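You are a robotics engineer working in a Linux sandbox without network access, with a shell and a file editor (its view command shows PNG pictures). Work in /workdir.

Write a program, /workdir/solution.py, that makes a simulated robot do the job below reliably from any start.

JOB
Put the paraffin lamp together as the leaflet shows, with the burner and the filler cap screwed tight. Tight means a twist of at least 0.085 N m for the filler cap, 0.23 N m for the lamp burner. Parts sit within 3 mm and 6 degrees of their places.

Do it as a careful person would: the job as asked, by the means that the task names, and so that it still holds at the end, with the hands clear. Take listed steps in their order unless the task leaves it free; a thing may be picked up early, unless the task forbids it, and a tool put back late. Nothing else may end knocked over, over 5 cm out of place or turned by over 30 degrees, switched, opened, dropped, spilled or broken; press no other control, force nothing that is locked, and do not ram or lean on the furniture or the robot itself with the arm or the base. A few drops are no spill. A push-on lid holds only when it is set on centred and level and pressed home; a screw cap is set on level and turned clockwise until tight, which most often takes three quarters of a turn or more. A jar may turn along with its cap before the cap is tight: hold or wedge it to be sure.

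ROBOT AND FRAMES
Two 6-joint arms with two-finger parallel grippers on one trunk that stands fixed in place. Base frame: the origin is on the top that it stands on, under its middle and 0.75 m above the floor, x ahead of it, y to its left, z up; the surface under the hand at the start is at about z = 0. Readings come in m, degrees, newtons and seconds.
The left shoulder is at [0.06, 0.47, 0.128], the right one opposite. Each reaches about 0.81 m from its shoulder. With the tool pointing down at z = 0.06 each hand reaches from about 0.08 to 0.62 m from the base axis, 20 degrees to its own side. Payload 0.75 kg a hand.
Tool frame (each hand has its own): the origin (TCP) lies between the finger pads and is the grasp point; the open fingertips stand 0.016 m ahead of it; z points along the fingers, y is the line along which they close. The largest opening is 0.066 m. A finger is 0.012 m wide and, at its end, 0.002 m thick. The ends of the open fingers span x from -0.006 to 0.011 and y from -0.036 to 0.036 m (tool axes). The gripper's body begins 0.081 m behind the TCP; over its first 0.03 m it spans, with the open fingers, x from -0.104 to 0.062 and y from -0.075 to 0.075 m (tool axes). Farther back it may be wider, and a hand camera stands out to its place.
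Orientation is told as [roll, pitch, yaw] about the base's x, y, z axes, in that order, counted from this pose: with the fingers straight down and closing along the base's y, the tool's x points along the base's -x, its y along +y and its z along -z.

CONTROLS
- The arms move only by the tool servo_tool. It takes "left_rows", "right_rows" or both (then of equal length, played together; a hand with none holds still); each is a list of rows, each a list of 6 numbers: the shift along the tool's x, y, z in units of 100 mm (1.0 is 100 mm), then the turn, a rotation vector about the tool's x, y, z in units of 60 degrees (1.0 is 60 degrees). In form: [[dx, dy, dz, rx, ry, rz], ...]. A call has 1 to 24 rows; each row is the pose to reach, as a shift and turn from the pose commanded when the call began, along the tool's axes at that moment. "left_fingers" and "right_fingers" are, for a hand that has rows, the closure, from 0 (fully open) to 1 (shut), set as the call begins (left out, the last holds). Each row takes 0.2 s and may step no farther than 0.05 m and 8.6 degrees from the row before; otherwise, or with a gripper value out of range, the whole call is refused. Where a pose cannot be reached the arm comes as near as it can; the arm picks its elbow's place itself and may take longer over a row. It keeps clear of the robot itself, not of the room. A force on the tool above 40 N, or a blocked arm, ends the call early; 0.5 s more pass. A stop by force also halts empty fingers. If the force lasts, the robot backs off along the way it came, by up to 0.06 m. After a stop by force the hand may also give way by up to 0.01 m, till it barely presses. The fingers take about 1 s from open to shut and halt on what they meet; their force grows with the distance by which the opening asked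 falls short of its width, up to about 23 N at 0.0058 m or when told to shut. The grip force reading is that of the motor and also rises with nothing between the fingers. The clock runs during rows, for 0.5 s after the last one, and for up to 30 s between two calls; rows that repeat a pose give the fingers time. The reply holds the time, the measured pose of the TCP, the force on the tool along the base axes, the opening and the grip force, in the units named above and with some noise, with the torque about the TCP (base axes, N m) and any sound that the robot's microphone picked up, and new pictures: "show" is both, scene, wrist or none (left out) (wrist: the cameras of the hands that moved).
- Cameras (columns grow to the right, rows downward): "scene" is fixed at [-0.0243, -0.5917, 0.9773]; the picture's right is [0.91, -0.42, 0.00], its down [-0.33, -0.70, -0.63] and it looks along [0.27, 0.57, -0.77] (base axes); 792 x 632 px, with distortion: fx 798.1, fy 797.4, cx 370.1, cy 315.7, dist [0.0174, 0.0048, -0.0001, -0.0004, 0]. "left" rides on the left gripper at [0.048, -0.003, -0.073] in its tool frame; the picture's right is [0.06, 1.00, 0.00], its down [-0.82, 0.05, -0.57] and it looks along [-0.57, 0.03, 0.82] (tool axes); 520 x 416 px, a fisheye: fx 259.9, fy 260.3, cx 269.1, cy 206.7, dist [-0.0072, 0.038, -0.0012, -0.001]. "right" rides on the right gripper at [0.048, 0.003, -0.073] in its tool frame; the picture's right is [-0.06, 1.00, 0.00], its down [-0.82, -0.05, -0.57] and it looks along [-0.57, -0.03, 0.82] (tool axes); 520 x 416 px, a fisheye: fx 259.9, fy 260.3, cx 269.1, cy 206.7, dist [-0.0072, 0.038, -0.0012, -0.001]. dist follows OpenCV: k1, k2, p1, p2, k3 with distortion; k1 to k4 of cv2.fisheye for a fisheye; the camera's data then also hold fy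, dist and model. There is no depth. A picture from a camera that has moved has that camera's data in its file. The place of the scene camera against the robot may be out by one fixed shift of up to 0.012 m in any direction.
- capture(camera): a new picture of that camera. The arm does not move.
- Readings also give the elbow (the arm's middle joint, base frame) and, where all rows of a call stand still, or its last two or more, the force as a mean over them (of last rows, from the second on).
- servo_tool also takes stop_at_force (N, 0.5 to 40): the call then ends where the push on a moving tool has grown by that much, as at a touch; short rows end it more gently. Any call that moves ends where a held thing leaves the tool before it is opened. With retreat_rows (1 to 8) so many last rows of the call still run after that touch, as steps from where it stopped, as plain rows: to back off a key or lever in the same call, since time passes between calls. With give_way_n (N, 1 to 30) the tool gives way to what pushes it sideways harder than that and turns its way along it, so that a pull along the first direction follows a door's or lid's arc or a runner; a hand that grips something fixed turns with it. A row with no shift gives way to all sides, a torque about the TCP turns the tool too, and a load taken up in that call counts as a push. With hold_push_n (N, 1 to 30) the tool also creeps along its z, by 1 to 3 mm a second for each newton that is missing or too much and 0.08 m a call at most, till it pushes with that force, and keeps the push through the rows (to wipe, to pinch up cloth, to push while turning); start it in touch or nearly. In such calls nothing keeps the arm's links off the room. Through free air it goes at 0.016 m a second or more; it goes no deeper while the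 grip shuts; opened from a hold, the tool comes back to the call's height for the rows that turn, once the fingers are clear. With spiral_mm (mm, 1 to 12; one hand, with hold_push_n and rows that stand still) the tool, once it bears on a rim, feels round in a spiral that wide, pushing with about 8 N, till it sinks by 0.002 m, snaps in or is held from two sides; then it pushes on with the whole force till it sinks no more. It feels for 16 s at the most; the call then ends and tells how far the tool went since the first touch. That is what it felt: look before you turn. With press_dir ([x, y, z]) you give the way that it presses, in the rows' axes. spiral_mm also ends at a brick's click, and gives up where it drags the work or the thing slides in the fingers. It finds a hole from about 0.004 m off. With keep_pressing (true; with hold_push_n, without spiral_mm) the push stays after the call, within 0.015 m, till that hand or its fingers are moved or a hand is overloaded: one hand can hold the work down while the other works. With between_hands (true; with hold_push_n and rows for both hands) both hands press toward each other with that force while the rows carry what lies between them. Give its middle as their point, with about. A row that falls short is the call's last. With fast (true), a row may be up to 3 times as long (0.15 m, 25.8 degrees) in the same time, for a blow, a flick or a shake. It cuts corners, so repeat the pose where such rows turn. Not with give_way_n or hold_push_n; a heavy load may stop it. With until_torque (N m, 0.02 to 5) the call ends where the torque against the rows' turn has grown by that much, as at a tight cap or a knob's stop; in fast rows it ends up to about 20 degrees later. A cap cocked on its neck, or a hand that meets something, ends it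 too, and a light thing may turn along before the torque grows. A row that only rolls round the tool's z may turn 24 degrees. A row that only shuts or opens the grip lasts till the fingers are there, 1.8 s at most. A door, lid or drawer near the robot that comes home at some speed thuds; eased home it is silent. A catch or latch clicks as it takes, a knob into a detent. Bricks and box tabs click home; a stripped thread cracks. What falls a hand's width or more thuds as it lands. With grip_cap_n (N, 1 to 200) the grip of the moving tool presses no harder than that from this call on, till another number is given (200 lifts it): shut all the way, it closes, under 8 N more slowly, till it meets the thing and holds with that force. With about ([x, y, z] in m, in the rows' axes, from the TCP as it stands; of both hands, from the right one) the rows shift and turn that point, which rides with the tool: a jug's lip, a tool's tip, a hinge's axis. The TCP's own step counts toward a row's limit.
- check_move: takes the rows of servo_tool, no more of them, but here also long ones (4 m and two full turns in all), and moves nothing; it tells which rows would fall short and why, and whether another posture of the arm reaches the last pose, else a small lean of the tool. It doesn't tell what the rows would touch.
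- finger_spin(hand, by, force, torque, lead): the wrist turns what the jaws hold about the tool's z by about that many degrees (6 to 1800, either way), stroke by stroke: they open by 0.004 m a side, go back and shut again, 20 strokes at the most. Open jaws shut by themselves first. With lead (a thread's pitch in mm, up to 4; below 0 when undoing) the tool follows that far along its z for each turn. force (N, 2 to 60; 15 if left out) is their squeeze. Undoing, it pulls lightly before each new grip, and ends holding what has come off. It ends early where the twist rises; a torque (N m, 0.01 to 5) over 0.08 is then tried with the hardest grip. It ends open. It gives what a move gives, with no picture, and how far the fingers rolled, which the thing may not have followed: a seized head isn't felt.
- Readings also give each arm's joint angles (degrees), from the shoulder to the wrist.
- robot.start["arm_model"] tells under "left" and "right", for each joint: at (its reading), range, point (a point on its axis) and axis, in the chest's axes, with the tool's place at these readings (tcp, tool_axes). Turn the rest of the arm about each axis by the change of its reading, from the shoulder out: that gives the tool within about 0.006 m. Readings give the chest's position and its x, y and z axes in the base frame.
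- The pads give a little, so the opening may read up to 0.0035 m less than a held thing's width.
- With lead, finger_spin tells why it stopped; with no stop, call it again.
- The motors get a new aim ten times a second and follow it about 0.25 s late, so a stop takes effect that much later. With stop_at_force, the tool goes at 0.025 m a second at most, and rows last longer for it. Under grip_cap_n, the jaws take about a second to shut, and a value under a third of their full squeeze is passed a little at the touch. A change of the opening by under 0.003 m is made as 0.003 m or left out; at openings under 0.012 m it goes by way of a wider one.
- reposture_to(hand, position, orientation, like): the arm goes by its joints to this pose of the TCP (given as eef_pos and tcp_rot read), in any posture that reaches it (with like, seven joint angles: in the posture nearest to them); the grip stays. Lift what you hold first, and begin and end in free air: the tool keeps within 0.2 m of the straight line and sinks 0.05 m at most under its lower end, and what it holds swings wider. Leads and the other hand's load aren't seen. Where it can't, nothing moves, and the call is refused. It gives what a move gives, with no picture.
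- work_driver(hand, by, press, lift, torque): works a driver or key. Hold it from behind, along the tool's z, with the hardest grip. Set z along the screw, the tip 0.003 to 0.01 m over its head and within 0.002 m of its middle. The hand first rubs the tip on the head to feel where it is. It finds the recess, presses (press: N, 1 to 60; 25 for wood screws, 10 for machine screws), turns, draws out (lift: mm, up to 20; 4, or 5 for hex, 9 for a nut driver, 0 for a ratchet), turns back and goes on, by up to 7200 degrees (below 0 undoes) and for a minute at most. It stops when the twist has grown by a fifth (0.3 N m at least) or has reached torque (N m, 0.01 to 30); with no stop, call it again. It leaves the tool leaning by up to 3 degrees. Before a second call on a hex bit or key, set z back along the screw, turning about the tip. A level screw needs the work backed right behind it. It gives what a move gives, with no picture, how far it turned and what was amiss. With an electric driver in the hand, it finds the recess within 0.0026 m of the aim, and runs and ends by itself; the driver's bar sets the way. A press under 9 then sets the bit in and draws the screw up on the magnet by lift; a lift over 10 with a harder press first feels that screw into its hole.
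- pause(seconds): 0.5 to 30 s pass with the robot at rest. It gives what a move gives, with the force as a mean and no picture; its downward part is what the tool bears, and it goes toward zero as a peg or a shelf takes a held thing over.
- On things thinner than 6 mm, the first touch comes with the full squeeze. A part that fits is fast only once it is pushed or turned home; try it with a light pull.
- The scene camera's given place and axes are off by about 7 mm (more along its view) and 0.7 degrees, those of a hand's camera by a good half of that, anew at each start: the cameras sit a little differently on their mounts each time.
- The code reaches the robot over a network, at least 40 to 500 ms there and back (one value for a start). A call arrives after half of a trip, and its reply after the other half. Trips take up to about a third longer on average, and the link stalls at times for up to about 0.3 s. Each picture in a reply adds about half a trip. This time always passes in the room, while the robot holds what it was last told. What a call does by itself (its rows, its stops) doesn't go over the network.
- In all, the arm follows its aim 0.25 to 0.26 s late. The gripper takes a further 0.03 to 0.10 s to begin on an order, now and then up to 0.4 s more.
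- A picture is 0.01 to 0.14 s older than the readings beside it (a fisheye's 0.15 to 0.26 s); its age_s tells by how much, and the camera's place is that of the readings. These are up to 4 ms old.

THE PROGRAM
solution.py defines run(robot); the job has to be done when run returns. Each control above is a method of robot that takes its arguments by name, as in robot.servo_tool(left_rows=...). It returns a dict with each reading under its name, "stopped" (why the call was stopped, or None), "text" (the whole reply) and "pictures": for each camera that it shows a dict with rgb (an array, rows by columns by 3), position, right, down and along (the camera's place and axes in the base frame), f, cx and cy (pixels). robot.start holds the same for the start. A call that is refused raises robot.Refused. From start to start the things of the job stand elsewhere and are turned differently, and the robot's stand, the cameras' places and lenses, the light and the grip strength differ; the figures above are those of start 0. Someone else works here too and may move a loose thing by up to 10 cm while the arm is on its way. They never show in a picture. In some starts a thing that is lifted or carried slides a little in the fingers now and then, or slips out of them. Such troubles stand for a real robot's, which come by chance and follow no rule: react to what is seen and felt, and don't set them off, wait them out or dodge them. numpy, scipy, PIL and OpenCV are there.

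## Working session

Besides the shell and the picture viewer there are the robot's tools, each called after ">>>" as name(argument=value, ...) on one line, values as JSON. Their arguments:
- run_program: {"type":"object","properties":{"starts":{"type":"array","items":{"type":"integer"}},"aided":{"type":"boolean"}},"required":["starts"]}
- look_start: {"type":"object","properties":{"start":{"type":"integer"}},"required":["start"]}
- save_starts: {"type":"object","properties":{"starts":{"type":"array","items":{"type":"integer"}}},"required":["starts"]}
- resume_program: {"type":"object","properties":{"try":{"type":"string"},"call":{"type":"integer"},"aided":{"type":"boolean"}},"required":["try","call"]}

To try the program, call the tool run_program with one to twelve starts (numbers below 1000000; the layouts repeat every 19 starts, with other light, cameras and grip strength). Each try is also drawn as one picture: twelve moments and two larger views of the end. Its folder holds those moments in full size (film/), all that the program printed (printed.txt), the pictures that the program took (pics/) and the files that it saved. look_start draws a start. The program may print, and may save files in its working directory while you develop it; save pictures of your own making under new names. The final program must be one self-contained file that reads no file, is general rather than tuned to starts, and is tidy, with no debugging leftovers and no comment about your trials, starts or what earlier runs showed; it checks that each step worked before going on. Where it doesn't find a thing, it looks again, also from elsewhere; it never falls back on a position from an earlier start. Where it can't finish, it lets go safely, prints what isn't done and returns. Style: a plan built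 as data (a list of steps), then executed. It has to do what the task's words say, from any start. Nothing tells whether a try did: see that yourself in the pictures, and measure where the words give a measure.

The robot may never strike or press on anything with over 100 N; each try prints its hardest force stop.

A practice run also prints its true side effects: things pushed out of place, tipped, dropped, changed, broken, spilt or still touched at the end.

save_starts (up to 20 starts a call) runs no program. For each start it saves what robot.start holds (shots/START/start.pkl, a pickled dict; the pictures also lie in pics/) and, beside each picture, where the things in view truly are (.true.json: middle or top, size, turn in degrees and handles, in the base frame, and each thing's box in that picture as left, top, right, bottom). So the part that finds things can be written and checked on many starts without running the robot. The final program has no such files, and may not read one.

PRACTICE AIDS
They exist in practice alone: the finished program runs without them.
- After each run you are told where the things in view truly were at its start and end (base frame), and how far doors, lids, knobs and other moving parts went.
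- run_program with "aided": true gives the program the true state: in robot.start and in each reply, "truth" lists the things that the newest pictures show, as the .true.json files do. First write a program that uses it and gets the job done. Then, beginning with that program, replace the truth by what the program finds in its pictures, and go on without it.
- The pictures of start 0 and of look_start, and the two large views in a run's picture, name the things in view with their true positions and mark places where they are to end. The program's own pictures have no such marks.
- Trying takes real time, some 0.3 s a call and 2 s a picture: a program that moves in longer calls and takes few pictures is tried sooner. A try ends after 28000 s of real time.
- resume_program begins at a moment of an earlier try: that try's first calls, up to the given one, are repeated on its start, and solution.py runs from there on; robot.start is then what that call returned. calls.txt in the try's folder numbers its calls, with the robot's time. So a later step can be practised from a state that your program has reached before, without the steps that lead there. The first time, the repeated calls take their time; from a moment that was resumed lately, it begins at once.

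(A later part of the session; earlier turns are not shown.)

```bash
cd /workdir && cat src/35_robot_shapes.py src/37_part_shapes.py src/40_view.py
```

```text
# ---------------------------------------------------------------- the robot's shape

FINGER = [(-2, 0, 15.5), (7.4, 0, 15.5), (-2, 2.7, 15.5), (7.4, 2.7, 15.5), (-24, 6, -43), (20.5, 6, -43),
          (-24, 27, -43), (20, 27, -43)]
KNUCKLE = [(x, y, z) for x, z in ((-24, -43), (20.5, -43), (-30, -60), (30, -54), (-24, -82), (24, -82))
           for y in (6, 28)]
FINGERS = [(side, Convex("robot", np.array(piece) * [1, side, 1])) for side in (-1, 1) for piece in (FINGER, KNUCKLE)]
FINGER_LINES = np.array([[(-2.0, 0, 15.5), (-25.9, 6.65, -50)], [(-2.0, 0, 15.5), (7.4, 0, 15.5)],
                         [(7.4, 2.65, 15.5), (15.7, 19.6, -25)]]) * MM
PADS = np.array([2.7, 0, 13]) * MM
WIDEST = 66.1 * MM
PALM = [box((-36, 34), (-75, 75), (-122, -81)), box((-106, -36), (-25, 25), (-140, -81)),
        box((30, 64), (-16, 16), (-108, -79)), box((-36, 36), (-36, 36), (-225, -122))]
LINKS = [box((-30, 30), (-40, 40), (-35, 300)), box((-30, 80), (-45, 45), (0, 335)),
         box((-205, 105), (-105, 105), (-128, -105)), box((-65, 65), (-65, 65), (-105, 25))]
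POST = [box((-50, 50), (-50, 50), (0, 85)),
        Convex("robot", [(x + back, y, z) for x in (-20, 20) for y in (-20, 20) for back, z in ((0, 85), (-150, 600))])]


def finger_solids(tool, opening):
    return [(solid, tool * Pose([0, side * opening / 2, 0])) for side, solid in FINGERS]


def link_solids(tool, at, axes):
    """Palm, forearm, upper arm and base, from the joints' points and axes."""
    y, fore, upper = axes[1], unit(at[3] - at[2]), unit(at[2] - at[1])
    upper = exp(y * -np.arctan2(UPPER_ARM[0], UPPER_ARM[2])) @ upper
    poses = [Pose(at[2], np.c_[np.cross(y, fore), y, fore]), Pose(at[1], np.c_[np.cross(y, upper), y, upper]),
             Pose(at[0]), Pose(at[0])]
    return [(solid, tool) for solid in PALM] + list(zip(LINKS, poses))


# ---------------------------------------------------------------- the shapes of the job's things

BOARD_TOP = 12 * MM
BOARD = [box((-150, 150), (-370, 370), (0, 12), "green")]
HOLDER = [tube("wood", 6.5, 12.5, 12, 24, at=(-81, -250, 0))]
LEAFLET = [Convex("white", [(x + back, y, z) for x, z in ((-94, 5), (57, 268)) for y in (-214, 214) for back in (0, 3)]),
           box((-96, 96), (-214, 214), (0, 4), "white")]
FONT = [Lathe("blue", [(0, 43), (16.7, 43), (34.6, 46.6), (55.3, 56.3), (65.4, 66.5), (70.2, 79.2), (71.1, 97),
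                       (66.4, 108), (0, 108)]),
        Lathe("dark", [(0, 0), (63, 0), (63, 4.5), (44, 13), (25.4, 22.4), (16.7, 27.5), (16.7, 43), (0, 43)]),
        tube("brass", 17.4, 20.6, 108, 116), tube("brass", 6.4, 10.8, 108, 165),
        tube("brass", 4, 7.7, 108, 120.4, at=(52, 0, 0))]
CAP = [Lathe("brass", [(0, 11.3), (8.5, 11.3), (8.5, 0), (12.2, 0), (12.2, 13.2), (11.3, 14), (0, 14)])]
WICK = [tube("white", 12, 14.9, 20, 53), tube("brass", 12.3, 15.1, 0, 20)]
BURNER = [Lathe("brass", [(16.1, 13), (17.8, 9.4), (22.3, 9.4), (22.3, 0), (25.3, 0), (25.3, 31), (34, 31), (34, 34),
                          (28.8, 34), (28.8, 50), (26.3, 50), (26.3, 34), (16.1, 34)])]
SPREADER = [Lathe("brass", [(0, 0), (4.5, 0), (5.7, 2.3), (5.7, 20), (12, 20), (12, 32.4), (10.7, 35), (0, 35)])]
RING = [Lathe("brass", [(61.2, 16.3), (71.2, 16.3), (71.2, 28), (68.8, 28), (68.8, 19), (61.2, 19)]),
        tube("brass", 30.1, 34.5, 0, 11),
        *(Convex("brass", np.array([(x, y, z + up) for x, z in ((34, 6), (61, 15)) for y in (-2.5, 2.5)
                                    for up in (0, 3)]) @ rz(turn * DEG).T) for turn in (30, 150, 270))]
CHIMNEY = [Lathe("glass", [(23.3, 0), (25, 0), (25, 12.5), (26.2, 24), (28.4, 33.5), (28.5, 44), (28.2, 54),
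                           (23.9, 63.7), (19.7, 77.3), (19.6, 134), (17.7, 134), (17.7, 77.3), (26.3, 54),
                           (26.3, 33.5), (23.3, 12.5)])]
SHADE = [Lathe("white", [(63.3, 0), (65.8, 0), (66.1, 13.5), (63.7, 28.4), (56.7, 44.1), (45.8, 55.7), (36.2, 61.4),
                         (29.8, 64.1), (29.8, 80), (26.6, 80), (26.6, 61.8), (42, 54), (54.5, 42), (61, 27)])]


# ---------------------------------------------------------------- bodies and pictures

class Body:
    """Some solids; the state is their pose on a parent: an arm, another body, or the room (None)."""

    def __init__(self, name, solids, state=None, parent=None):
        self.name, self.solids, self.state, self.parent = name, solids, state, parent
        self.round = all(isinstance(solid, Lathe) for solid in solids[:1])

    @property
    def points(self):
        return np.vstack([cloud(solid) for solid in self.solids])

    @property
    def probes(self):
        """A few points of the surface, and their tints."""
        tints = np.concatenate([[solid.tint] * len(cloud(solid)) for solid in self.solids])
        some = np.random.default_rng(0).choice(len(tints), 90)
        return self.points[some], tints[some]

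    @property
    def middle(self):
        return EZ * self.points[:, 2].max() / 2

    def at(self, pose):
        return Body(self.name, self.solids, pose)

    def nudge(self, step):
        self.state = self.state.nudged(step)

    @property
    def pose(self):
        return self.parent.pose * self.state if self.parent else self.state

    def motion(self):
        """The pose, and how it shifts and turns with each state on which it depends."""
        outer, links = self.parent.motion() if self.parent else (Pose(), {})
        pose = outer * self.state
        links = {item: carried(J, pose.p - outer.p) for item, J in links.items()}
        return pose, {**links, self: np.kron(np.eye(2), outer.R)}


def placed(bodies):
    return [(solid, pose) for body in bodies for pose in [body.pose] for solid in body.solids]


@cache
def cloud(solid):
    return solid.surface(np.clip(solid.size / 9, 4 * MM, 14 * MM))


def gaps(X, solids):
    """How far each point is from the nearest of some placed solids."""
    return np.min([np.ones(len(X))] + [solid.distance(pose.local(X)) for solid, pose in solids], 0)


def camera_pose(picture):
    u, _, v = np.linalg.svd(np.array([picture["right"], picture["down"], picture["along"]]).T)
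    return Pose(picture["position"], u @ v)


def sample(image, uv):
    """Bilinear values of an image at pixels (rows, columns, 2)."""
    return cv2.remap(image, uv.astype(np.float32), None, cv2.INTER_LINEAR, borderMode=cv2.BORDER_REPLICATE)


def blur(image, width):
    return cv2.GaussianBlur(image, (0, 0), width)


class View:
    """A picture with its lens, its camera, and the robot's solids that screen parts of it."""

    TONES = np.float32([[0.25, 0.25, 0.25], [-1, 1, 0], [0, -0.7, 0.7]])
    TURNS = 8

    def __init__(self, picture, camera):
        self.camera, self.riders = camera, []
        self.f = np.array([picture["f"], picture.get("fy", picture["f"])])
        self.c = np.array([picture["cx"], picture["cy"]])
        self.k = np.r_[picture.get("dist", []), np.zeros(5)]
        self.fisheye = picture.get("model") == "fisheye"
        self.rgb = blur(np.float32(picture["rgb"]), 0.8) + 12
        self.size = np.array(self.rgb.shape[1::-1])
        self.gx, self.gy = (cv2.Sobel(self.rgb, -1, x, 1 - x, scale=1 / 8) for x in (1, 0))
        self.fields = {}

    def screen(self, solids):
        back = self.camera.pose.inv()
        self.riders = [(solid, back * pose) for solid, pose in solids]

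    @property
    def screens(self):
        camera = self.camera.pose
        return [(solid, camera * pose) for solid, pose in self.riders]

    def freeze(self):
        self.camera = Body("camera", [], self.camera.pose)

    def pixels(self, Y):
        """Where points given in the camera's axes appear."""
        k = self.k
        if self.fisheye:
            r = np.hypot(Y[..., 0], Y[..., 1]) + 1e-12
            t = np.minimum(np.arctan2(r, Y[..., 2]), 1.6)
            u = t * t
            gain = t * (1 + u * (k[0] + u * (k[1] + u * (k[2] + u * k[3])))) / r
            return Y[..., :2] * gain[..., None] * self.f + self.c
        x, y = (Y[..., i] / np.maximum(Y[..., 2], 1e-3) for i in (0, 1))
        u = np.minimum(x * x + y * y, 2)
        gain = 1 + u * (k[0] + u * (k[1] + u * k[4]))
        return np.stack([x * gain + 2 * k[2] * x * y + k[3] * (u + 2 * x * x),
                         y * gain + k[2] * (u + 2 * y * y) + 2 * k[3] * x * y], -1) * self.f + self.c

    def project(self, X):
        return self.pixels(self.camera.pose.local(X))

    def rays(self, uv):
        d, k = (np.asarray(uv, float) - self.c) / self.f, self.k
        r = norm(d) + 1e-12
        t = np.linspace(0, 1.5, 400)
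        if self.fisheye:
            t = np.interp(r, t * np.polyval([k[3], k[2], k[1], k[0], 1], t * t), t)
        else:
            t = np.arctan(np.interp(r, t * np.polyval([k[4], k[1], k[0], 1], t * t), t))
        return np.concatenate([d * (np.sin(t) / r)[..., None], np.cos(t)[..., None]], -1) @ self.camera.pose.R.T

    def covers(self, uv, rim=3):
        inside = np.all((uv > rim) & (uv < self.size - 1 - rim), -1)
        return inside & (norm((uv - self.c) / self.f) < 1.08)

    def index(self, X):
        """The numbers of the pixels on which these points appear; 0 outside the picture."""
        uv = self.project(X)
        return np.int32((np.rint(uv) @ [1, self.size[0]]) * self.covers(uv))

    def depth(self, rays, solids):
        """How far each ray from the camera goes before it meets one of these placed solids."""
        eye, far = self.camera.pose.p, np.full(len(rays), np.inf)
        for solid, pose in solids:
            to = pose(solid.middle) - eye
            near = np.flatnonzero(rays @ to > np.sqrt(max(to @ to - (solid.size + 3 * MM) ** 2, 0)) - 0.05 * solid.size)
            if len(near):
                far[near] = np.minimum(far[near], solid.hit(pose.local(eye), rays[near] @ pose.R))
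        return far

    def mask(self, solids):
        """The pixels that these placed solids cover."""
        uv = grid((1, 1), 3, (self.size + 2) // 3)
        hit = np.isfinite(self.depth(self.rays(uv).reshape(-1, 3), solids)).reshape(uv.shape[:2]).T
        return hit.repeat(3, 0).repeat(3, 1)[:self.size[1], :self.size[0]]

    def sees(self, X, solids):
        """Which points are in the picture and hidden neither by the robot nor by these solids."""
        seen = self.covers(self.project(X))
        to = X[seen] - self.camera.pose.p
        seen[seen] = self.depth(unit(to), self.screens + solids) > norm(to) - 1.5 * MM
        return seen

    def field(self, green, level):
        """For each pixel and direction of a normal, how much edge lies within about 2 ** level pixels."""
        if (green, level) not in self.fields:
            if level:
                wide = cv2.dilate(self.field(green, level - 1), np.ones((3, 3)))
                self.fields[green, level] = cv2.pyrDown(wide)
            else:
                self.fields[green, level] = np.dstack([self.ridges(green, turn * np.pi / self.TURNS)
                                                       for turn in range(self.TURNS * (1 + green))])
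        return self.fields[green, level]

    def ridges(self, green, turn):
        if "tones" not in self.fields:
            self.fields["tones"] = [cv2.transform(g / blur(self.rgb, 2), self.TONES) for g in (self.gx, self.gy)]
        (gx, gy), c, s = self.fields["tones"], float(np.cos(turn)), float(np.sin(turn))
        across, along = contrast(gx * c + gy * s, green), contrast(gy * c - gx * s, False)
        edge = np.maximum(across - along * (0.3 if green else 0.8), 0)
        edge = np.maximum(edge - blur(edge, 3) - 0.002, 0)
        return np.uint8(255 * edge / (edge + 0.015))


def contrast(change, green):
    """The size of a change of tones; for a green thing, only that of leaving green."""
    return np.maximum(-change[..., 1], 0) if green else np.sqrt(np.einsum("...i,...i", change, change))


class Outline:
    """The edges of a body that one view can see."""

    def __init__(self, view, body, others, gap=3.0):
        self.view, self.body = view, body
        self.green = body.solids[0].tint == "green"
        self.faint = 0.004 if body.solids[0].tint == "glass" else 0.01
        pose = body.pose
        eye = pose.local(view.camera.pose.p)
        self.scale = view.f[0] / max(norm(eye - body.solids[0].middle), 0.05)
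        self.gap = max(gap, body.solids[0].size * self.scale / 70)
        X, T = (np.vstack(a) for a in zip(*(solid.edges(eye, self.gap / self.scale) for solid in body.solids)))
        shortening = norm(np.cross(T, unit(X - eye)))
        kept = np.diff(np.floor(np.cumsum(shortening)), prepend=0) > 0
        kept[kept] = view.sees(pose(X[kept]), placed([body] + [other for other in others if other is not body]))
        self.X, self.T = X[kept], T[kept]

    def locate(self, belief):
        """Project the edges, and tell how their pixels move with the belief's states."""
        (pose, moves), (camera, turns) = self.body.motion(), self.view.camera.motion()
        X = pose(self.X)
        self.uv = self.view.pixels(camera.local(X))
        slope = (self.view.pixels(camera.local(X[:, None] + np.eye(3) * 1e-5)) - self.uv[:, None]) * 1e5
        self.along = unit(np.einsum("ni,nij->nj", self.T @ pose.R.T, slope))
        self.normal = self.along[:, ::-1] * [1, -1]
        slope = slope.transpose(0, 2, 1)
        shift = belief.stacked(moves) - carried(belief.stacked(turns), pose.p - camera.p)
        return np.concatenate([slope, np.cross((X - pose.p)[:, None], slope)], 2) @ shift

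    def merit(self, uv, level):
        """How much edge lies under the points, for each set of their pixels."""
        field = self.view.field(self.green, level)
        turn = np.rint(np.arctan2(self.normal[:, 1], self.normal[:, 0]) * View.TURNS / np.pi).astype(int)
        u, v = np.clip(np.rint(uv / 2 ** level), 0, np.array(field.shape[1::-1]) - 1).astype(int).T
        return field[v, u, turn[:, None] % field.shape[2]].sum(0) / 255

    def nearest(self, sigma):
        """For each point, the offset of the likeliest edge along its normal, and its weight."""
        view, steps = self.view, np.arange(-10, 10.1) / 2
        uv = self.uv[:, None] + self.normal[:, None] * steps[:, None]
        level = sample(view.rgb, uv).mean(1, keepdims=True)
        gx, gy = (sample(g, uv) / level @ View.TONES.T for g in (view.gx, view.gy))
        across, along = (contrast(gx * d[:, :1, None] + gy * d[:, 1:, None], green)
                         for d, green in ((self.normal, self.green), (self.along, False)))
        a, b, c = across[:, :-2], across[:, 1:-1], across[:, 2:]
        clear = np.clip(b - along[:, 1:-1] * (0.4 if self.green else 1.2) - self.faint / 2, 0, None)
        merit = ((b >= a) & (b > c)) * np.sqrt(clear) * np.exp(-(steps[1:-1] / sigma) ** 2 / 4.5)
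        at = np.arange(len(b)), merit.argmax(1)
        offset = steps[1:-1][at[1]] + 0.25 * (a - c)[at] / np.minimum((a - 2 * b + c)[at], -1e-9)
        return offset, (merit[at] > 0) * np.minimum(clear[at] / (3 * self.faint), 1) / (1 + (offset / sigma) ** 2) ** 2
```

```bash
cd /workdir && cat src/45_belief.py src/50_find.py src/55_parts.py
```

```text
# ---------------------------------------------------------------- estimating poses

def spread(shift, turn, about=(0, 0, 0)):
    """Covariance of a pose that may shift (mm) and turn (degrees) about a point (from its origin)."""
    root = carried(np.diag(np.r_[np.ones(3) * shift * MM, np.ones(3) * turn * DEG]), -np.array(about, float))
    return root @ root.T


class Belief:
    """The joint uncertainty of some states, kept up to date with pictures (an iterated Kalman filter)."""

    def __init__(self):
        self.slots, self.P = {}, np.zeros((0, 0))
        self.random = np.random.default_rng(0)

    def reset(self, item, covariance):
        if item not in self.slots:
            self.slots[item] = slice(len(self.P), len(self.P) + len(covariance))
            self.P = np.pad(self.P, (0, len(covariance)))
        slot = self.slots[item]
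        self.P[slot], self.P[:, slot] = 0, 0
        self.P[slot, slot] = covariance

    def loosen(self, item, covariance):
        self.P[self.slots[item], self.slots[item]] += covariance

    def fade(self, arm, keep):
        """Forget a share of the errors that hold only near one posture."""
        at = np.r_[self.slots[arm]][arm.PASSING]
        self.P[at] *= keep
        self.P[:, at] *= keep
        self.P[at, at] += (1 - keep ** 2) * arm.SPREAD[arm.PASSING] ** 2
        arm.state[arm.PASSING] *= keep

    def stacked(self, links):
        J = np.zeros((6, len(self.P)))
        for item, block in links.items():
            if item in self.slots:
                J[:, self.slots[item]] = block
        return J

    def move(self, step):
        for item, slot in self.slots.items():
            item.nudge(step[slot])

    def search(self, outlines, root):
        """The likeliest of the states within the uncertainty, by particles that move to ever sharper edges."""
        flows = [outline.locate(self) @ root for outline in outlines]
        normal = np.vstack([np.einsum("ni,nij->nj", o.normal, flow) for o, flow in zip(outlines, flows)])
        _, size, ways = np.linalg.svd(normal / np.sqrt(len(normal)), full_matrices=False)
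        size, ways = size[size > 0.5], ways[size > 0.5]
        if not len(size):
            return np.zeros(len(root))
        flows = [flow @ ways.T for flow in flows]
        z, top = self.random.normal(0, 1.3, (500, len(size))), int(np.clip(np.log2(size[0] / 2.5), 0, 3))
        z[0] = 0
        for level in np.repeat(np.arange(top, -1, -1), 4):
            merit = sum(o.merit(o.uv + (flow @ z.T).transpose(2, 0, 1), level) for o, flow in zip(outlines, flows))
            best = z[np.argsort(np.square(z).sum(1) / 2 - 120 * merit / len(normal))[:24]]
            jump = np.minimum(0.8, 1.5 * 2 ** level / size) * self.random.uniform(0.1, 1, (240, 1))
            z = np.vstack([best, np.repeat(best, 10, 0) + jump * self.random.normal(size=jump.shape)])
        return best[0] @ ways

    def fit(self, views, body, others=(), least=0.3):
        """Move the states till the body's edges lie on those of the pictures.

        Returns the share of its edges that were found, or None if too few are in sight; under the
        share `least`, nothing changes. `length` is then how many pixels of edge were looked for.
        """
        def outlines(gap):
            found = [Outline(view, body, others, gap) for view in views]
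            return [outline for outline in found if len(outline.X) * outline.gap > 25]

        before = {item: item.state for item in self.slots}
        root = np.linalg.cholesky(self.P + 1e-13 * np.eye(len(self.P)))
        lines, support = outlines(4.0), None
        if lines:
            z = self.search(lines, root)
            self.move(root @ z)
            lines = outlines(2.5)
        for sigma in (2.5, 1.8, 1.3, 1.0, 0.9, 0.9) if lines else ():
            H, pull, found = np.eye(len(z)), -z, []
            for line in lines:
                flow = line.locate(self)
                A = np.einsum("ni,nij->nj", line.normal, flow) @ root
                offset, weight = line.nearest(sigma)
                found.append(weight.sum() * line.gap)
                weight = weight * min(line.gap / 12, 25 / (weight.sum() + 1)) / (0.4 ** 2 + (0.2 * MM * line.scale) ** 2)
                H, pull = H + A.T @ (A * weight[:, None]), pull + A.T @ (weight * offset)
            step = np.linalg.solve(H, pull)
            self.move(root @ step)
            self.length = sum(len(line.X) * line.gap for line in lines)
            z, support = z + step, sum(found) / self.length
        if support is not None and support >= least:
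            self.P = root @ np.linalg.solve(H, root.T)
        else:
            for item, state in before.items():
                item.state = state
        return support


# ---------------------------------------------------------------- finding things

def grid(corner, cell, shape):
    return np.stack(np.meshgrid(*map(np.arange, shape), indexing="ij"), -1) * cell + corner


def find_board(views):
    """The board's rough pose: where its rectangle best covers the green of the pictures."""
    X = grid((-0.1, -0.7, BOARD_TOP), 0.01, (100, 150, 1))[:, :, 0]
    green, count = 0, 1e-3
    for view in views:
        rgb, seen = sample(view.rgb, view.project(X)), view.sees(X.reshape(-1, 3), []).reshape(X.shape[:2])
        green, count = green + seen * np.clip(np.log(rgb[..., 1] / rgb[..., 0]) / 0.15 - 0.3, -1, 1), count + seen
    around, best = grid((-0.45, -0.45, BOARD_TOP / 2), 0.01, (91, 91, 1)).reshape(-1, 3), []
    for turn in np.arange(-90, 90, 3) * DEG:
        away = BOARD[0].distance(around @ rz(turn)).reshape(91, 91)
        match = cv2.filter2D(green / count, -1, np.where(away < 0, 1.0, -1.0 * (away < 0.04)), borderType=0)
        best.append((match.max(), Pose(X.reshape(-1, 3)[match.argmax()] * [1, 1, 0], rz(turn))))
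    return max(best, key=lambda found: found[0])[1]


def ground(board, X):
    """The height of what lies under these points: board or table."""
    return BOARD_TOP * (BOARD[0].distance(board.pose.local(X * [1, 1, 0] + EZ * BOARD_TOP / 2)) < 0)


def set_down(body, R, over, board):
    """The body's pose with these axes, resting with its middle over a point."""
    pose = Pose(over - R @ body.middle, R)
    X = pose(body.points)
    return pose.shifted(EZ * (ground(board, X) - X[:, 2]).max())


def resting(body, board, shift):
    """How a loose body may differ from its pose: freely along the ground, and in tilt at the board's edge."""
    pose = body.pose
    level = np.ptp(ground(board, pose(body.points))) == 0 and pose(body.points)[:, 2].min() < BOARD_TOP + 3 * MM
    tilt = np.clip(angle(pose.z, EZ * np.sign(pose.z[2] + 1e-9)) / DEG, 0.5, 2.5) if level else 2 * shift
    return spread([shift, shift, 0.5 if level else shift / 2], [tilt, tilt, 2.5 * shift], pose.R @ body.middle)


def ramp(value, low, high):
    return np.float32(np.clip((value - low) / (high - low), 0, 1))


def tint_maps(view, board):
    """How well each pixel matches each tint, judged against the colours of the board and the table."""
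    X = grid((-0.23, -0.45, BOARD_TOP / 2), 0.02, (24, 46, 1)).reshape(-1, 3)
    away, X = BOARD[0].distance(X), board.pose(X)
    seen, tones = view.sees(X, []), np.diff(np.log(view.rgb))
    zones = seen & (away < 0), seen & (away > 0.02)
    if min(zone.sum() for zone in zones) < 25:
        return None
    green, wood = (np.median(sample(tones, view.project(X[zone])[None])[0], 0) for zone in zones)
    span = max(green[0] - wood[0], 0.1)
    pale = (green[0] - tones[..., 0]) / span
    blue = tones[..., 1] - green[1] + np.clip(green[1] - wood[1], 0.1 * span, 0.7 * span) * pale
    over = view.mask(placed([board]))
    odd = np.maximum(ndi.binary_erosion(over, iterations=4) * pale, ~ndi.binary_dilation(over, iterations=4) * (1 - pale))
    grey, warm = (blue + 0.2 * odd) * ramp(blue, -0.07, -0.03) * ramp(blue, 0.25, 0.21), ramp(pale, 0.6, 0.9)
    return {"plain": ramp(np.abs(blue), 0.1, 0.04) * ramp(odd, 0.45, 0.2), "blue": ramp(blue, 0.18, 0.22),
            "white": ramp(grey, 0.05, 0.09), "dark": ramp(grey, 0.05, 0.09), "glass": ramp(grey, 0.03, 0.07),
            "brass": np.maximum(ramp(blue, -0.07, -0.11), 0.6 * warm * ramp(odd, 0.5, 0.8) * ramp(blue, 0.04, 0))}


def votes(maps, tint):
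    """For each pixel, from 1 where it shows the tint to -1 where it shows table or board."""
    return (maps[tint] - (1 - maps[tint]) * (0.2 + 0.8 * maps["plain"])).ravel()


def colours(view, maps, body, others):
    """The votes of the pixels on which the body should show."""
    X, tints = body.probes
    X = body.pose(X)
    seen, at = view.sees(X, placed({body, *others})), view.index(X)
    return np.concatenate([votes(maps, tint)[at[seen & (tints == tint)]] for tint in set(tints)])


class Clutter:
    """Whatever else lies on the table, as low columns up to the first height that a picture sees through."""

    CORNER, CELL, SHAPE = np.array([-0.06, -0.7, 0.005]), 0.01, (90, 140, 9)

    def __init__(self, heights):
        solid = np.arange(30) < heights[..., None]
        solid[0, 0, 0] = True
        self.table = (ndi.distance_transform_edt(~solid) - ndi.distance_transform_edt(solid)) * self.CELL

    def distance(self, X):
        return ndi.map_coordinates(self.table, ((X - self.CORNER) / self.CELL).T, order=1, mode="nearest")


class Evidence:
    """What some pictures tell about the space over the table."""

    CORNER, CELL, SHAPE = np.array([-0.06, -0.52, 0.0025]), 5 * MM, (164, 228, 30)
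    SURE = 3.5

    def __init__(self, views, board, known):
        self.board, self.known = board, []
        self.tints = {view: maps for view in views for maps in [tint_maps(view, board)] if maps}
        self.cells = {view: view.index(grid(self.CORNER, self.CELL, self.SHAPE)) for view in self.tints}
        self.open = {view: np.ones(view.size[::-1], bool) for view in self.tints}
        self.places = grid(self.CORNER, self.CELL, self.SHAPE[:2] + (1,)).reshape(-1, 3)
        self.on_board = ground(board, self.places).reshape(self.SHAPE[:2]) > 0
        for view in self.tints:
            self.cover(view, view.screens)
        for body in known:
            self.explain(body)

    def cover(self, view, solids):
        self.open[view] &= ~ndi.binary_dilation(view.mask(solids), iterations=3)
        self.open[view][0, 0] = False

    def explain(self, body):
        self.known.append(body)
        for view in self.tints:
            self.cover(view, placed([body]))

    def volume(self, tint):
        total, count = 0, 1.0
        for view, at in self.cells.items():
            free = self.open[view].ravel()
            total, count = total + (votes(self.tints[view], tint) * free)[at], count + free[at]
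        return np.pad((total / count).transpose(2, 0, 1), ((0, 1), (50, 50), (50, 50)))

    def clutter(self):
        X, through, blocked = grid(Clutter.CORNER, Clutter.CELL, Clutter.SHAPE), 0, 0
        for view, maps in self.tints.items():
            at, plain = view.index(X), ndi.binary_opening(maps["plain"] > 0.8, iterations=3)
            through = through + (plain & self.open[view]).ravel()[at]
            blocked = blocked + (~plain & self.open[view]).ravel()[at]
        return Clutter(ndi.grey_opening(np.cumprod(through == 0, 2).sum(2) * (blocked[..., 0] > 1), 5))

    def fills(self, body, R, volumes):
        """For each place on the ground, how well the body with these axes fills its tints and no more."""
        X, tints = body.probes
        X = (X - body.middle) @ R.T
        floor = ((body.points - body.middle) @ R[2]).min()
        outer = X[ConvexHull(X[:, :2]).vertices]
        probes = [(tint, x, 1 / len(X)) for tint, x in zip(tints, X)]
        probes += [(body.solids[0].tint, x + 12 * MM * unit(x * [1, 1, 0]), -1 / len(outer)) for x in outer]
        maps = np.zeros((2,) + self.SHAPE[:2], np.float32)
        for level in (0, 1):
            for tint, x, weight in probes:
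                i, j, k = np.rint((x + EZ * (level * BOARD_TOP - floor - self.CORNER[2])) / self.CELL).astype(int)
                maps[level] += weight * volumes[tint][np.clip(k, 0, self.SHAPE[2]),
                                                      50 + i:50 + i + self.SHAPE[0], 50 + j:50 + j + self.SHAPE[1]]
        return np.where(self.on_board, maps[1], maps[0])

    def rims(self, body, R):
        """For each place on the ground, how well a circle shows where the standing body's top rim would be."""
        X = body.points @ R.T
        radius = norm(X[X[:, 2] > X[:, 2].max() - MM, :2]).max() / (self.CELL / 2)
        ring = grid((-36, -36), 1, (73, 73)) @ [1, 1j]
        ring = np.exp(-(np.abs(ring) - radius + 0.3) ** 2 + 2j * np.angle(ring)) / (11 * radius)
        plane, maps = grid(self.CORNER * [1, 1, 0], self.CELL / 2, (2 * self.SHAPE[0], 2 * self.SHAPE[1], 1))[:, :, 0], []
        for height in np.ptp(X[:, 2]) + np.array([0, BOARD_TOP]):
            total, count = 0, 1.0
            for view in self.tints:
                uv, seen = view.project(plane + EZ * height), self.open[view].ravel()[view.index(plane + EZ * height)]
                gx, gy = np.gradient(sample(np.log(view.rgb) @ View.TONES.T, uv), axis=(0, 1))
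                edge = np.square(gx + 1j * gy).sum(-1) * seen
                edge = edge / (np.abs(edge) + 0.015 ** 2)
                circle = cv2.filter2D(edge.real, -1, ring.real) + cv2.filter2D(edge.imag, -1, ring.imag)
                total, count = total + ndi.maximum_filter(circle, 2)[::2, ::2], count + seen[::2, ::2]
            maps.append(total / np.maximum(count, 4))
        return np.where(self.on_board, maps[1], maps[0])

    def peaks(self, scores):
        at = np.flatnonzero((scores == ndi.maximum_filter(scores, 7)) & (scores > max(0.1, scores.max() / 2)))
        return at[np.argsort(-scores.flat[at])][:5]

    def by_colour(self, body):
        """Poses at which the colours suggest the body, in one of the ways that it can rest."""
        volumes = {tint: self.volume(tint) for tint in {solid.tint for solid in body.solids}}
        for tilt in body.tilts:
            step = 360 if tilt % 180 == 0 and body.round else 15
            turns = [rz(heading * DEG) @ ry(tilt * DEG) for heading in range(0, 360, step)]
            maps = np.array([self.fills(body, R, volumes) for R in turns])
            for at in self.peaks(maps.max(0)):
                R, place = turns[maps.reshape(len(turns), -1)[:, at].argmax()], self.places[at]
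                pose = set_down(body, R, place, self.board)
                yield pose
                X = pose(body.points)
                off = ground(self.board, X) == 0
                if tilt % 180:
                    yield set_down(body, rz(np.pi) @ R, place, self.board)
                elif 0.3 < off.mean() < 1:
                    outward = unit((X[off].mean(0) - X[~off].mean(0)) * [1, 1, 0])
                    yield set_down(body, exp(np.cross(EZ, outward) * 18 * DEG) @ R, place, self.board)

    def by_rim(self, body):
        for R in (ry(tilt * DEG) for tilt in body.tilts if tilt % 180 == 0 and body.round):
            for at in self.peaks(self.rims(body, R)):
                yield set_down(body, R, self.places[at], self.board)

    def test(self, body, pose, shift):
        """Fit the body from this pose; returns how sure its edges and colours make it, and where it ends."""
        trial, belief = body.at(pose), Belief()
        belief.reset(trial, resting(trial, self.board, shift))
        support = belief.fit(list(self.tints), trial, self.known, 0)
        if not support or np.mean(gaps(trial.pose(body.probes[0]), placed(self.known)) < 0) > 0.1:
            return 0, pose
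        match = np.concatenate([[0]] + [colours(view, maps, trial, self.known) for view, maps in self.tints.items()])
        return (support - 0.18) * np.sqrt(belief.length) * np.clip(match.mean() + 0.5, 0, 1), trial.state

    def find(self, body):
        """How sure the body's likeliest pose is, and that pose."""
        def ranked(trials):
            return sorted(trials, key=lambda trial: -trial[0])

        shift = np.clip(body.solids[0].size / MM / 13, 4, 15)
        trials = [self.test(body, body.pose, 3) if body.state else (0, None)]
        if trials[0][0] > 1.5 * self.SURE:
            return trials[0]
        guesses = list(self.by_colour(body))
        trials = ranked(trials + [self.test(body, pose, shift) for pose in guesses])
        if trials[0][0] < 1.5 * self.SURE:
            trials = ranked(trials + [self.test(body, pose, 2 * shift) for pose in guesses]
                            + [self.test(body, pose, 4) for pose in self.by_rim(body)])
        again = [pose for _, pose in trials[:3] if pose]
        if again and abs(again[0].z[2]) > 0.8 and 180 in body.tilts:
            again.append(again[0] * Pose(2 * body.middle, DOWN))
        return ranked(trials + [self.test(body, pose, 3) for pose in again])[0]

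    def turn(self, body):
        """Turn the body about its axis till its solids off the axis lie on their edges."""
        sides = Body("sides", [s for s in body.solids if norm(s.middle[:2]) > 0.01])
        axial = Body("rest", [s for s in body.solids if s not in sides.solids], body.pose)

        def merit(pose):
            sides.state = pose
            outlines = [Outline(view, sides, self.known + [axial]) for view in self.tints]
            return sum(o.merit(o.uv[None], 0)[0] - 0.15 * len(o.X) for o in outlines if len(o.locate(Belief())))

        if sides.solids:
            turns = np.arange(0, 360, 4) * DEG
            body.state = max((body.pose * Pose(R=rz(turn)) for turn in turns), key=merit)
            body.state = self.test(body, body.state, 1)[1]

    def assign(self, wanted):
        """Place the wanted bodies, the surest first; those that aren't found are left without a pose."""
        found = {body: self.find(body) for body in wanted}
        while found and max(sure for sure, _ in found.values()) > self.SURE:
            body = max(found, key=lambda candidate: found[candidate][0])
            body.state, body.parent = found.pop(body)[1], None
            self.turn(body)
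            self.explain(body)
            for other, (sure, pose) in found.items():
                if sure > self.SURE and self.test(other, pose, 1)[0] < 0.7 * sure:
                    found[other] = self.find(other)
        if 0 < len(found) < len(wanted):
            return self.assign(list(found))
        for body in found:
            body.state = body.parent = None


# ---------------------------------------------------------------- the parts, and how to hold them

Grip = namedtuple("Grip", "tool width cost")
PLAY = 12 * MM


@cache
def finger_points():
    """Points of the shut fingers, and the side to which each one opens."""
    points = [(side, solid.surface(6 * MM if solid.corners[:, 2].max() > 0 else 12 * MM)) for side, solid in FINGERS]
    return np.vstack([X for _, X in points]), np.concatenate([[side] * len(X) for side, X in points])


def fingers_at(opening):
    X, sides = finger_points()
    return X + np.outer(sides, EY * min(opening, WIDEST) / 2)


class Part(Body):
    """A loose thing, with the tilts (degrees) at which it can rest and the force (N) to hold it with.

    Its pinches, the best first, tell where the pads may lie: off its axis, above its foot, and how far apart (mm).
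    """

    def __init__(self, name, solids, tilts, squeeze=0, pinches=()):
        super().__init__(name, solids)
        self.tilts, self.squeeze, self.pinches = tilts, squeeze, np.array(pinches) * MM

    @cached_property
    def grips(self):
        """The tool's poses on the part at which only the pads touch it."""
        grips, solids = [], [(solid, Pose()) for solid in self.solids]
        for (rank, (aside, height, width)), lean in product(enumerate(self.pinches), np.arange(-180, 180, 11.25)):
            R = tool_axes(0, lean * DEG)
            tool = Pose([0, aside, height] - R @ PADS, R)
            shut = tool(fingers_at(width + 4 * MM))
            coming = np.vstack([backed(tool, way)(fingers_at(width + PLAY)) for way in np.arange(8) * 10 * MM])
            if gaps(shut, solids).min() > 0.8 * MM and gaps(coming, solids).min() > 1.5 * MM:
                grips.append(Grip(tool, width, 0.15 * rank + 0.25 * (lean / 45) ** 2))
        return grips


def make_parts():
    return {part.name: part for part in (
        Part("filler cap", CAP, (0, 90, 180), 14, [(0, 5.5, 24.4), (0, 8, 24.4)]),
        Part("wick", WICK, (0, 90, 180), 11, [(0, 40, 29.8), (0, 27, 29.8)]),
        Part("burner", BURNER, (0, 74, 108, 180), 22, [(0, 39.5, 57.6), (0, 42.5, 57.6), (0, 14, 50.6)]),
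        Part("flame spreader", SPREADER, (0, 90, 180), 14, [(0, 26, 24)]),
        Part("shade ring", RING, (0, 180), 200, [(66.2, 14, 10), (-66.2, 14, 10)]),
        Part("chimney", CHIMNEY, (0, 96, 180), 15, [(0, 112, 39.2), (0, 88, 39.2), (0, 44, 57), (0, 8, 50)]),
        Part("shade", SHADE, (0, 180), 200, [(0, 70, 59.6), (0, 72.5, 59.6)]))}
```

```bash
cd /workdir && cat src/60_arm.py src/70_room.py
```

```text
# ---------------------------------------------------------------- moving an arm

class Trouble(Exception):
    """A step did not go as planned."""


class Arm(Kinematics):
    """An arm with its readings; its moves make up for the sag and friction of the joints."""

    STIFFNESS = np.array([2.5, 4, 5.5, 1.2, 2, 0.25]) / DEG

    def __init__(self, robot, side, listener):
        self.robot, self.side, self.listener = robot, side, listener
        model = robot.start["arm_model"][side]
        signs = np.array([-1, 1, 1, -1, 1, -1.0]) if model["axis"][0][2] < 0 else np.ones(6)
        super().__init__(np.array(model["point"][1]) + np.round(robot.start["chest position"], 3), signs)
        self.take(robot.start)
        self.camera = Body("camera", [], self.reading.inv() * camera_pose(robot.start["pictures"][side]), self)
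        self.mirror = np.array([1, np.sign(self.shoulder[1]), 1])
        self.aim, self.way, self.learned = self.q, np.zeros(6), np.zeros((2, 6))
        self.held = None

    def take(self, reply):
        self.reply, self.opening = reply, reply[self.side + "_opening"]
        self.reading = Pose(reply[self.side + "_eef_pos"],
                            Rotation.from_euler("xyz", reply[self.side + "_tcp_rot"], degrees=True).as_matrix() @ DOWN)
        coarse = np.delete(reply[self.side + "_joint angles"], 2) * DEG
        fine = self.solve_read(self.reading)
        self.q = fine if fine is not None and np.abs(fine - coarse).max() < 0.4 * DEG else coarse

    def sync(self):
        """Command the pose that the arm has, so that the command is known."""
        here = self.q
        self.listener(self.robot.reposture_to(
            hand=self.side, position=list(self.reply[self.side + "_eef_pos"]),
            orientation=list(self.reply[self.side + "_tcp_rot"]), like=list(self.reply[self.side + "_joint angles"])))
        self.aim, self.way = here, np.zeros(6)

    def send(self, aims, width=None, **options):
        """Command these joint angles, one row each."""
        if width is not None:
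            options[self.side + "_fingers"] = float(np.clip(1 - width / WIDEST, 0, 1))
        for part in np.array_split(aims, (len(aims) + 23) // 24):
            start = self.read(self.aim).inv()
            steps = [start * self.read(aim) for aim in part]
            rows = [np.r_[step.p * 10, log(step.R) / DEG / 60].tolist() for step in steps]
            reply = self.robot.servo_tool(**{self.side + "_rows": rows}, **options)
            self.listener(reply)
            self.aim = part[-1]
            if reply["stopped"] or "out of reach" in reply["text"]:
                self.sync()
                raise Trouble(f"the {self.side} arm stopped: {reply['stopped'] or 'out of reach'}")

    def lead(self, q, way):
        """How far the command must lie beyond q for joints that move this way."""
        load = self.gravity(q)
        sag = np.array([0, 0.15 + 0.13 * load[1], 0.4, 0, 0.6 * load[4], 0]) * DEG
        drag = np.array([0.16, 0.25 + 0.1 * abs(load[1]), 0.45, 0.12, 0.22, 0.17]) * DEG
        return way * drag - sag + self.learned[0] + way * self.learned[1]

    def follow(self, path, pace=1.0, learn=True, **options):
        """Go through these joint readings; pace 1 is about 0.13 m/s."""
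        stations = [self.q]
        for q in path:
            span = np.abs(q - stations[-1])
            size = max(span @ [0.6, 0.6, 0.45, 0.15, 0.2, 0] / (32 * MM), norm(span) / (5 * DEG))
            stations += list(np.linspace(stations[-1], q, int(size / pace) + 2)[1:])
        if pace > 0.3:
            stations[-1:] = [stations[-1] + (stations[-2] - stations[-1]) * left for left in (0.4, 0.1, 0)]
        aims, last = [], self.q
        for q in stations[1:]:
            moves = np.abs(q - last) > 0.03 * DEG
            self.way, last = np.where(moves, np.sign(q - last), self.way), np.where(moves, q, last)
            aims.append(q + self.lead(q, self.way))
        self.send(aims + aims[-1:], **options)
        if learn:
            miss = np.clip(path[-1] - self.q, -0.5 * DEG, 0.5 * DEG)
            self.learned += [0.35 * miss, 0.3 * miss * self.way]

    def glide(self, goal, pace=0.3, **options):
        """Move the tool along a straight line."""
        start = self.pose
        way = start.to(goal)
        parts = np.linspace(0, 1, int(max(norm(way[:3]) / (15 * MM), norm(way[3:]) / (4 * DEG))) + 2)[1:]
        path = [self.solve(start.nudged(way * part), slack=3 * DEG) for part in parts]
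        if any(q is None for q in path) or np.abs(np.diff([self.q] + path, axis=0)).max() > 30 * DEG:
            raise Trouble(f"the {self.side} arm can't go straight on")
        self.follow(path, pace, **options)

    def settle(self, goal, within=0.5 * MM):
        for _ in range(4):
            miss = self.pose.to(goal)
            if norm(miss[:3]) < within and norm(miss[3:]) < 0.5 * DEG:
                return
            self.glide(goal)

    def solids(self, q=None):
        chain = self.true_chain(self.q if q is None else q)
        return finger_solids(chain[0], self.opening) + link_solids(*chain)

    def fingers(self):
        lines = [(FINGER_LINES + EY * self.opening / 2) * [1, side, 1] for side in (-1, 1)]
        return Body("fingers", [Lines(np.vstack(lines))], Pose(), self)

    def open(self, width):
        self.send([self.aim] * 3, width)

    def shut(self, force):
        self.send([self.aim] * 7, 0, grip_cap_n=force)

    def press(self, force):
        """Bear straight down from where the tool rests."""
        tool, at, axes = self.chain(self.q)
        torque = np.cross(axes, tool.p - at) @ (-force * EZ)
        self.way = np.r_[np.clip(torque[:5] / 0.5, -1, 1), self.way[5]]
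        aim = np.r_[(self.q + self.lead(self.q, self.way) + torque / self.STIFFNESS)[:5], self.aim[5]]
        self.send([*np.linspace(self.aim, aim, 5)[1:], aim])

    def relax(self):
        """Stop pushing, and stay."""
        self.way = np.zeros(6)
        self.send(np.linspace(self.aim, self.q + self.lead(self.q, self.way), 4)[1:])

    def roll(self, turn):
        """Turn the tool about its z; returns the twist (N m) that then holds against a clockwise turn."""
        end = self.aim + np.eye(6)[5] * self.signs[5] * turn
        self.way[5] = np.sign(end[5] - self.aim[5])
        self.send([*np.linspace(self.aim, end, int(abs(turn) / ((8 if turn > 0 else 20) * DEG)) + 2)[1:], end])
        return self.reply[self.side + "_moment"][2]


# ---------------------------------------------------------------- keeping clear

@cache
def body_points():
    return np.vstack([solid.surface(16 * MM) for solid in PALM]), LINKS[0].surface(25 * MM)


class Space:
    """What one arm must keep clear of."""

    def __init__(self, arm, solids, clutter, floor=0.0):
        self.arm, self.solids, self.clutter, self.floor = arm, solids, clutter, floor
        self.middles = np.array([pose(solid.middle) for solid, pose in solids])
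        self.reaches = np.square([solid.size + 45 * MM for solid, _ in solids])

    def clearance(self, q, opening, load=np.zeros((0, 3))):
        """The room left between the arm with its load (points on the tool) and the solids, and the clutter."""
        chain, (palm, forearm), near = self.arm.true_chain(q), body_points(), np.vstack([fingers_at(opening), load])
        X = np.vstack([chain[0](near), chain[0](palm), link_solids(*chain)[len(PALM)][1](forearm)])
        spare = np.repeat([0, 8 * MM, 12 * MM], [len(near), len(palm), len(forearm)])
        close = np.square(X).sum(1) - 2 * self.middles @ X.T < (self.reaches - np.square(self.middles).sum(1))[:, None]
        room = min((X[:, 2] - spare).min() - self.floor, 33 * MM)
        for (solid, pose), some in zip(self.solids, close):
            if some.any():
                room = min(room, (solid.distance(pose.local(X[some])) - spare[some]).min())
        low = X[X[:, 2] < 0.12]
        return np.array([room, self.clutter.distance(low).min() if self.clutter and len(low) else 1])

    def route(self, goal, opening, load):
        """Joint readings that lead to the goal with room to spare, straight or by way of lifted poses."""
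        arm, ends = self.arm, np.array([self.arm.q, goal])
        tight = np.array([self.clearance(q, opening, load) for q in ends]) - 1.5 * MM

        def length(a, b):
            return np.abs(b - a) @ [0.45, 0.45, 0.4, 0.15, 0.2, 0.08]

        def free(q):
            return np.all(self.clearance(q, opening, load) > np.minimum(
                (tight + 0.08 * length(ends, q)[:, None]).min(0), [25 * MM, 10 * MM]))

        def clear(path):
            return all(map(free, path[1:-1])) and all(
                free(q) for a, b in pairwise(path) for q in np.linspace(a, b, int(length(a, b) / 0.02) + 2)[1:-1])

        def lifted(share, reach):
            pose = arm.tool(ends[0] + share * (goal - ends[0]))
            return arm.solve(pose.shifted(reach * random.normal([0, 0, 1], [0.6, 0.6, 0.6])))

        random = np.random.default_rng(0)
        if clear(ends):
            return [goal]
        for reach in (0.05, 0.1, 0.17):
            ways = [[lifted(share, reach) for share in shares] for shares in
                    [[random.uniform()], [0, 1], np.sort(random.uniform(size=2)), [0, 0.5, 1]] * 40]
            paths = [[ends[0], *way, goal] for way in ways if all(q is not None for q in way)]
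            for path in sorted(paths, key=lambda path: sum(length(a, b) for a, b in pairwise(path))):
                if clear(path):
                    return path[1:]
        raise Trouble(f"no free way for the {arm.side} arm")


# ---------------------------------------------------------------- the room

Station = namedtuple("Station", "place heading lean")
PARK = Station((0.26, 0.5, 0.31), 0, 0)
SURVEYS = [[PARK, Station((0.13, 0.21, 0.28), 0, -13), Station((0.3, 0.21, 0.29), 0, -4),
            Station((0.42, 0.2, 0.3), 0, 6)],
           [Station((0.33, 0.36, 0.3), -100, 5), Station((0.17, 0.12, 0.31), -35, 10),
            Station((0.4, 0.25, 0.3), -40, 15), Station((0.22, 0.2, 0.28), 70, 0)]]


class Room:
    """The robot, and what it believes about the things around it."""

    def __init__(self, robot):
        self.robot, self.belief, self.clutter = robot, Belief(), None
        self.arms = [Arm(robot, side, self.hear) for side in ("left", "right")]
        self.scene = Body("camera", [], camera_pose(robot.start["pictures"]["scene"]))
        self.belief.reset(self.scene, spread(7, 0.7))
        for arm in self.arms:
            self.belief.reset(arm, np.diag(arm.SPREAD ** 2))
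            self.belief.reset(arm.camera, spread(3, 0.35))
        self.board, self.leaflet, self.lamp = Body("board", BOARD), Part("leaflet", LEAFLET, (0,)), Part("font", FONT, (0,))
        self.holder = Body("holder", HOLDER, Pose(), self.board)
        self.parts = make_parts()
        self.first_view = self.view(picture=robot.start["pictures"]["scene"])

    def hear(self, reply):
        for arm in self.arms:
            before = arm.q
            arm.take(reply)
            self.belief.fade(arm, np.exp(-norm(arm.q - before) / (40 * DEG)))

    def other(self, arm):
        return self.arms[arm is self.arms[0]]

    def things(self, *but):
        bodies = [self.board, self.holder, self.leaflet, self.lamp, *self.parts.values()] if self.board.state else []
        return [body for body in bodies if body.state and body not in but]

    def space(self, arm, but=(), beside=None):
        """What is in this arm's way, with the other arm in each of some postures (or as it stands)."""
        other = self.other(arm)
        solids = placed(self.things(arm.held, *but)) + [(solid, Pose()) for solid in POST]
        solids += arm.solids()[-2:] + other.solids()[-2:]
        for q in [other.q] if beside is None else beside:
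            solids += other.solids(q)[:-2]
        return Space(arm, solids, self.clutter, 0.0 if self.clutter else 0.2)

    def go(self, arm, goal, width=None):
        """Move an arm to these joint readings, around whatever is in its way."""
        if goal is None:
            raise Trouble(f"out of the {arm.side} arm's reach")
        if np.abs(goal - arm.q).max() > 2 * DEG:
            load = arm.held.state(arm.held.points[::3]) if arm.held else np.zeros((0, 3))
            arm.follow(self.space(arm).route(goal, max(arm.opening, width or 0), load), width=width)
        elif width:
            arm.open(width)

    def visit(self, arm, station):
        axes = tool_axes(station.heading * arm.mirror[1] * DEG, station.lean * DEG)
        q = arm.solve(Pose(station.place * arm.mirror, axes))
        if q is not None and station is not PARK and self.space(arm).clearance(q, WIDEST)[0] < 20 * MM:
            raise Trouble("no room to look from there")
        self.go(arm, q, None if arm.held or arm.opening > WIDEST - 3 * MM else WIDEST)

    def view(self, arm=None, picture=None):
        """A new picture from an arm's camera, or else the scene's."""
        name = arm.side if arm else "scene"
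        view = View(picture or self.robot.capture(camera=name)["pictures"][name], arm.camera if arm else self.scene)
        if arm and arm.opening > WIDEST - 3 * MM and not self.clutter:
            self.belief.fit([view], arm.fingers())
        solids = [(solid, Pose()) for solid in POST]
        for each in self.arms:
            solids += each.solids()[:len(FINGERS)] + each.solids()[len(FINGERS) + len(PALM) * (each is arm):]
        view.screen(solids)
        return view

    def fit(self, views, body, least=0.3):
        return self.belief.fit(views, body, self.things(), least)

    def survey(self, stations):
        """Pictures from the scene camera and from both hands, each camera placed by the board's edges."""
        views = [self.view()]
        if not self.board.state:
            self.board.state = find_board(views + [self.first_view])
            self.belief.reset(self.board, spread([20, 20, 0.2], [0.02, 0.02, 2]))
            views.append(self.first_view)
        self.fit(views, self.board)
        for arm in self.arms:
            for station in stations:
                try:
                    self.visit(arm, station)
                except Trouble:
                    continue
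                views.append(self.view(arm))
                self.fit(views[-1:], self.board)
                views[-1].freeze()
            self.visit(arm, PARK)
        for view in views:
            view.freeze()
            belief = Belief()
            belief.reset(view.camera, spread(3, 0.2))
            belief.fit([view], self.board, self.things())
        return views

    def locate(self):
        """Find the font, the leaflet and all loose parts, from further places if one is missing."""
        for arm in sorted(self.arms, key=lambda arm: -arm.pose.p[2]):
            self.visit(arm, PARK)
        views, loose = [], [self.lamp, *self.parts.values()]
        for stations in SURVEYS:
            views += self.survey(stations)
            evidence = Evidence(views, self.board, [self.holder])
            for group in ([self.leaflet], loose[:1], loose[1:]):
                evidence.assign(group)
            if all(body.state for body in loose):
                break
        self.clutter = evidence.clutter()
        for body in loose:
            if body.state:
                self.belief.reset(body, resting(body, self.board, 3))

    def check(self, view):
        """Make sure that no thing has left the place where this picture should show it."""
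        maps = tint_maps(view, self.board)
        for body in self.things(self.board, self.holder, self.leaflet) if maps else ():
            match = colours(view, maps, body, self.things())
            if not body.parent and len(match) > 15 and match.mean() < -0.6:
                trial, belief = body.at(body.pose), Belief()
                belief.reset(trial, resting(trial, self.board, 4))
                if (belief.fit([view], trial, self.things(body), 0) or 1) < 0.35:
                    raise Trouble(f"the {body.name} has moved")
```

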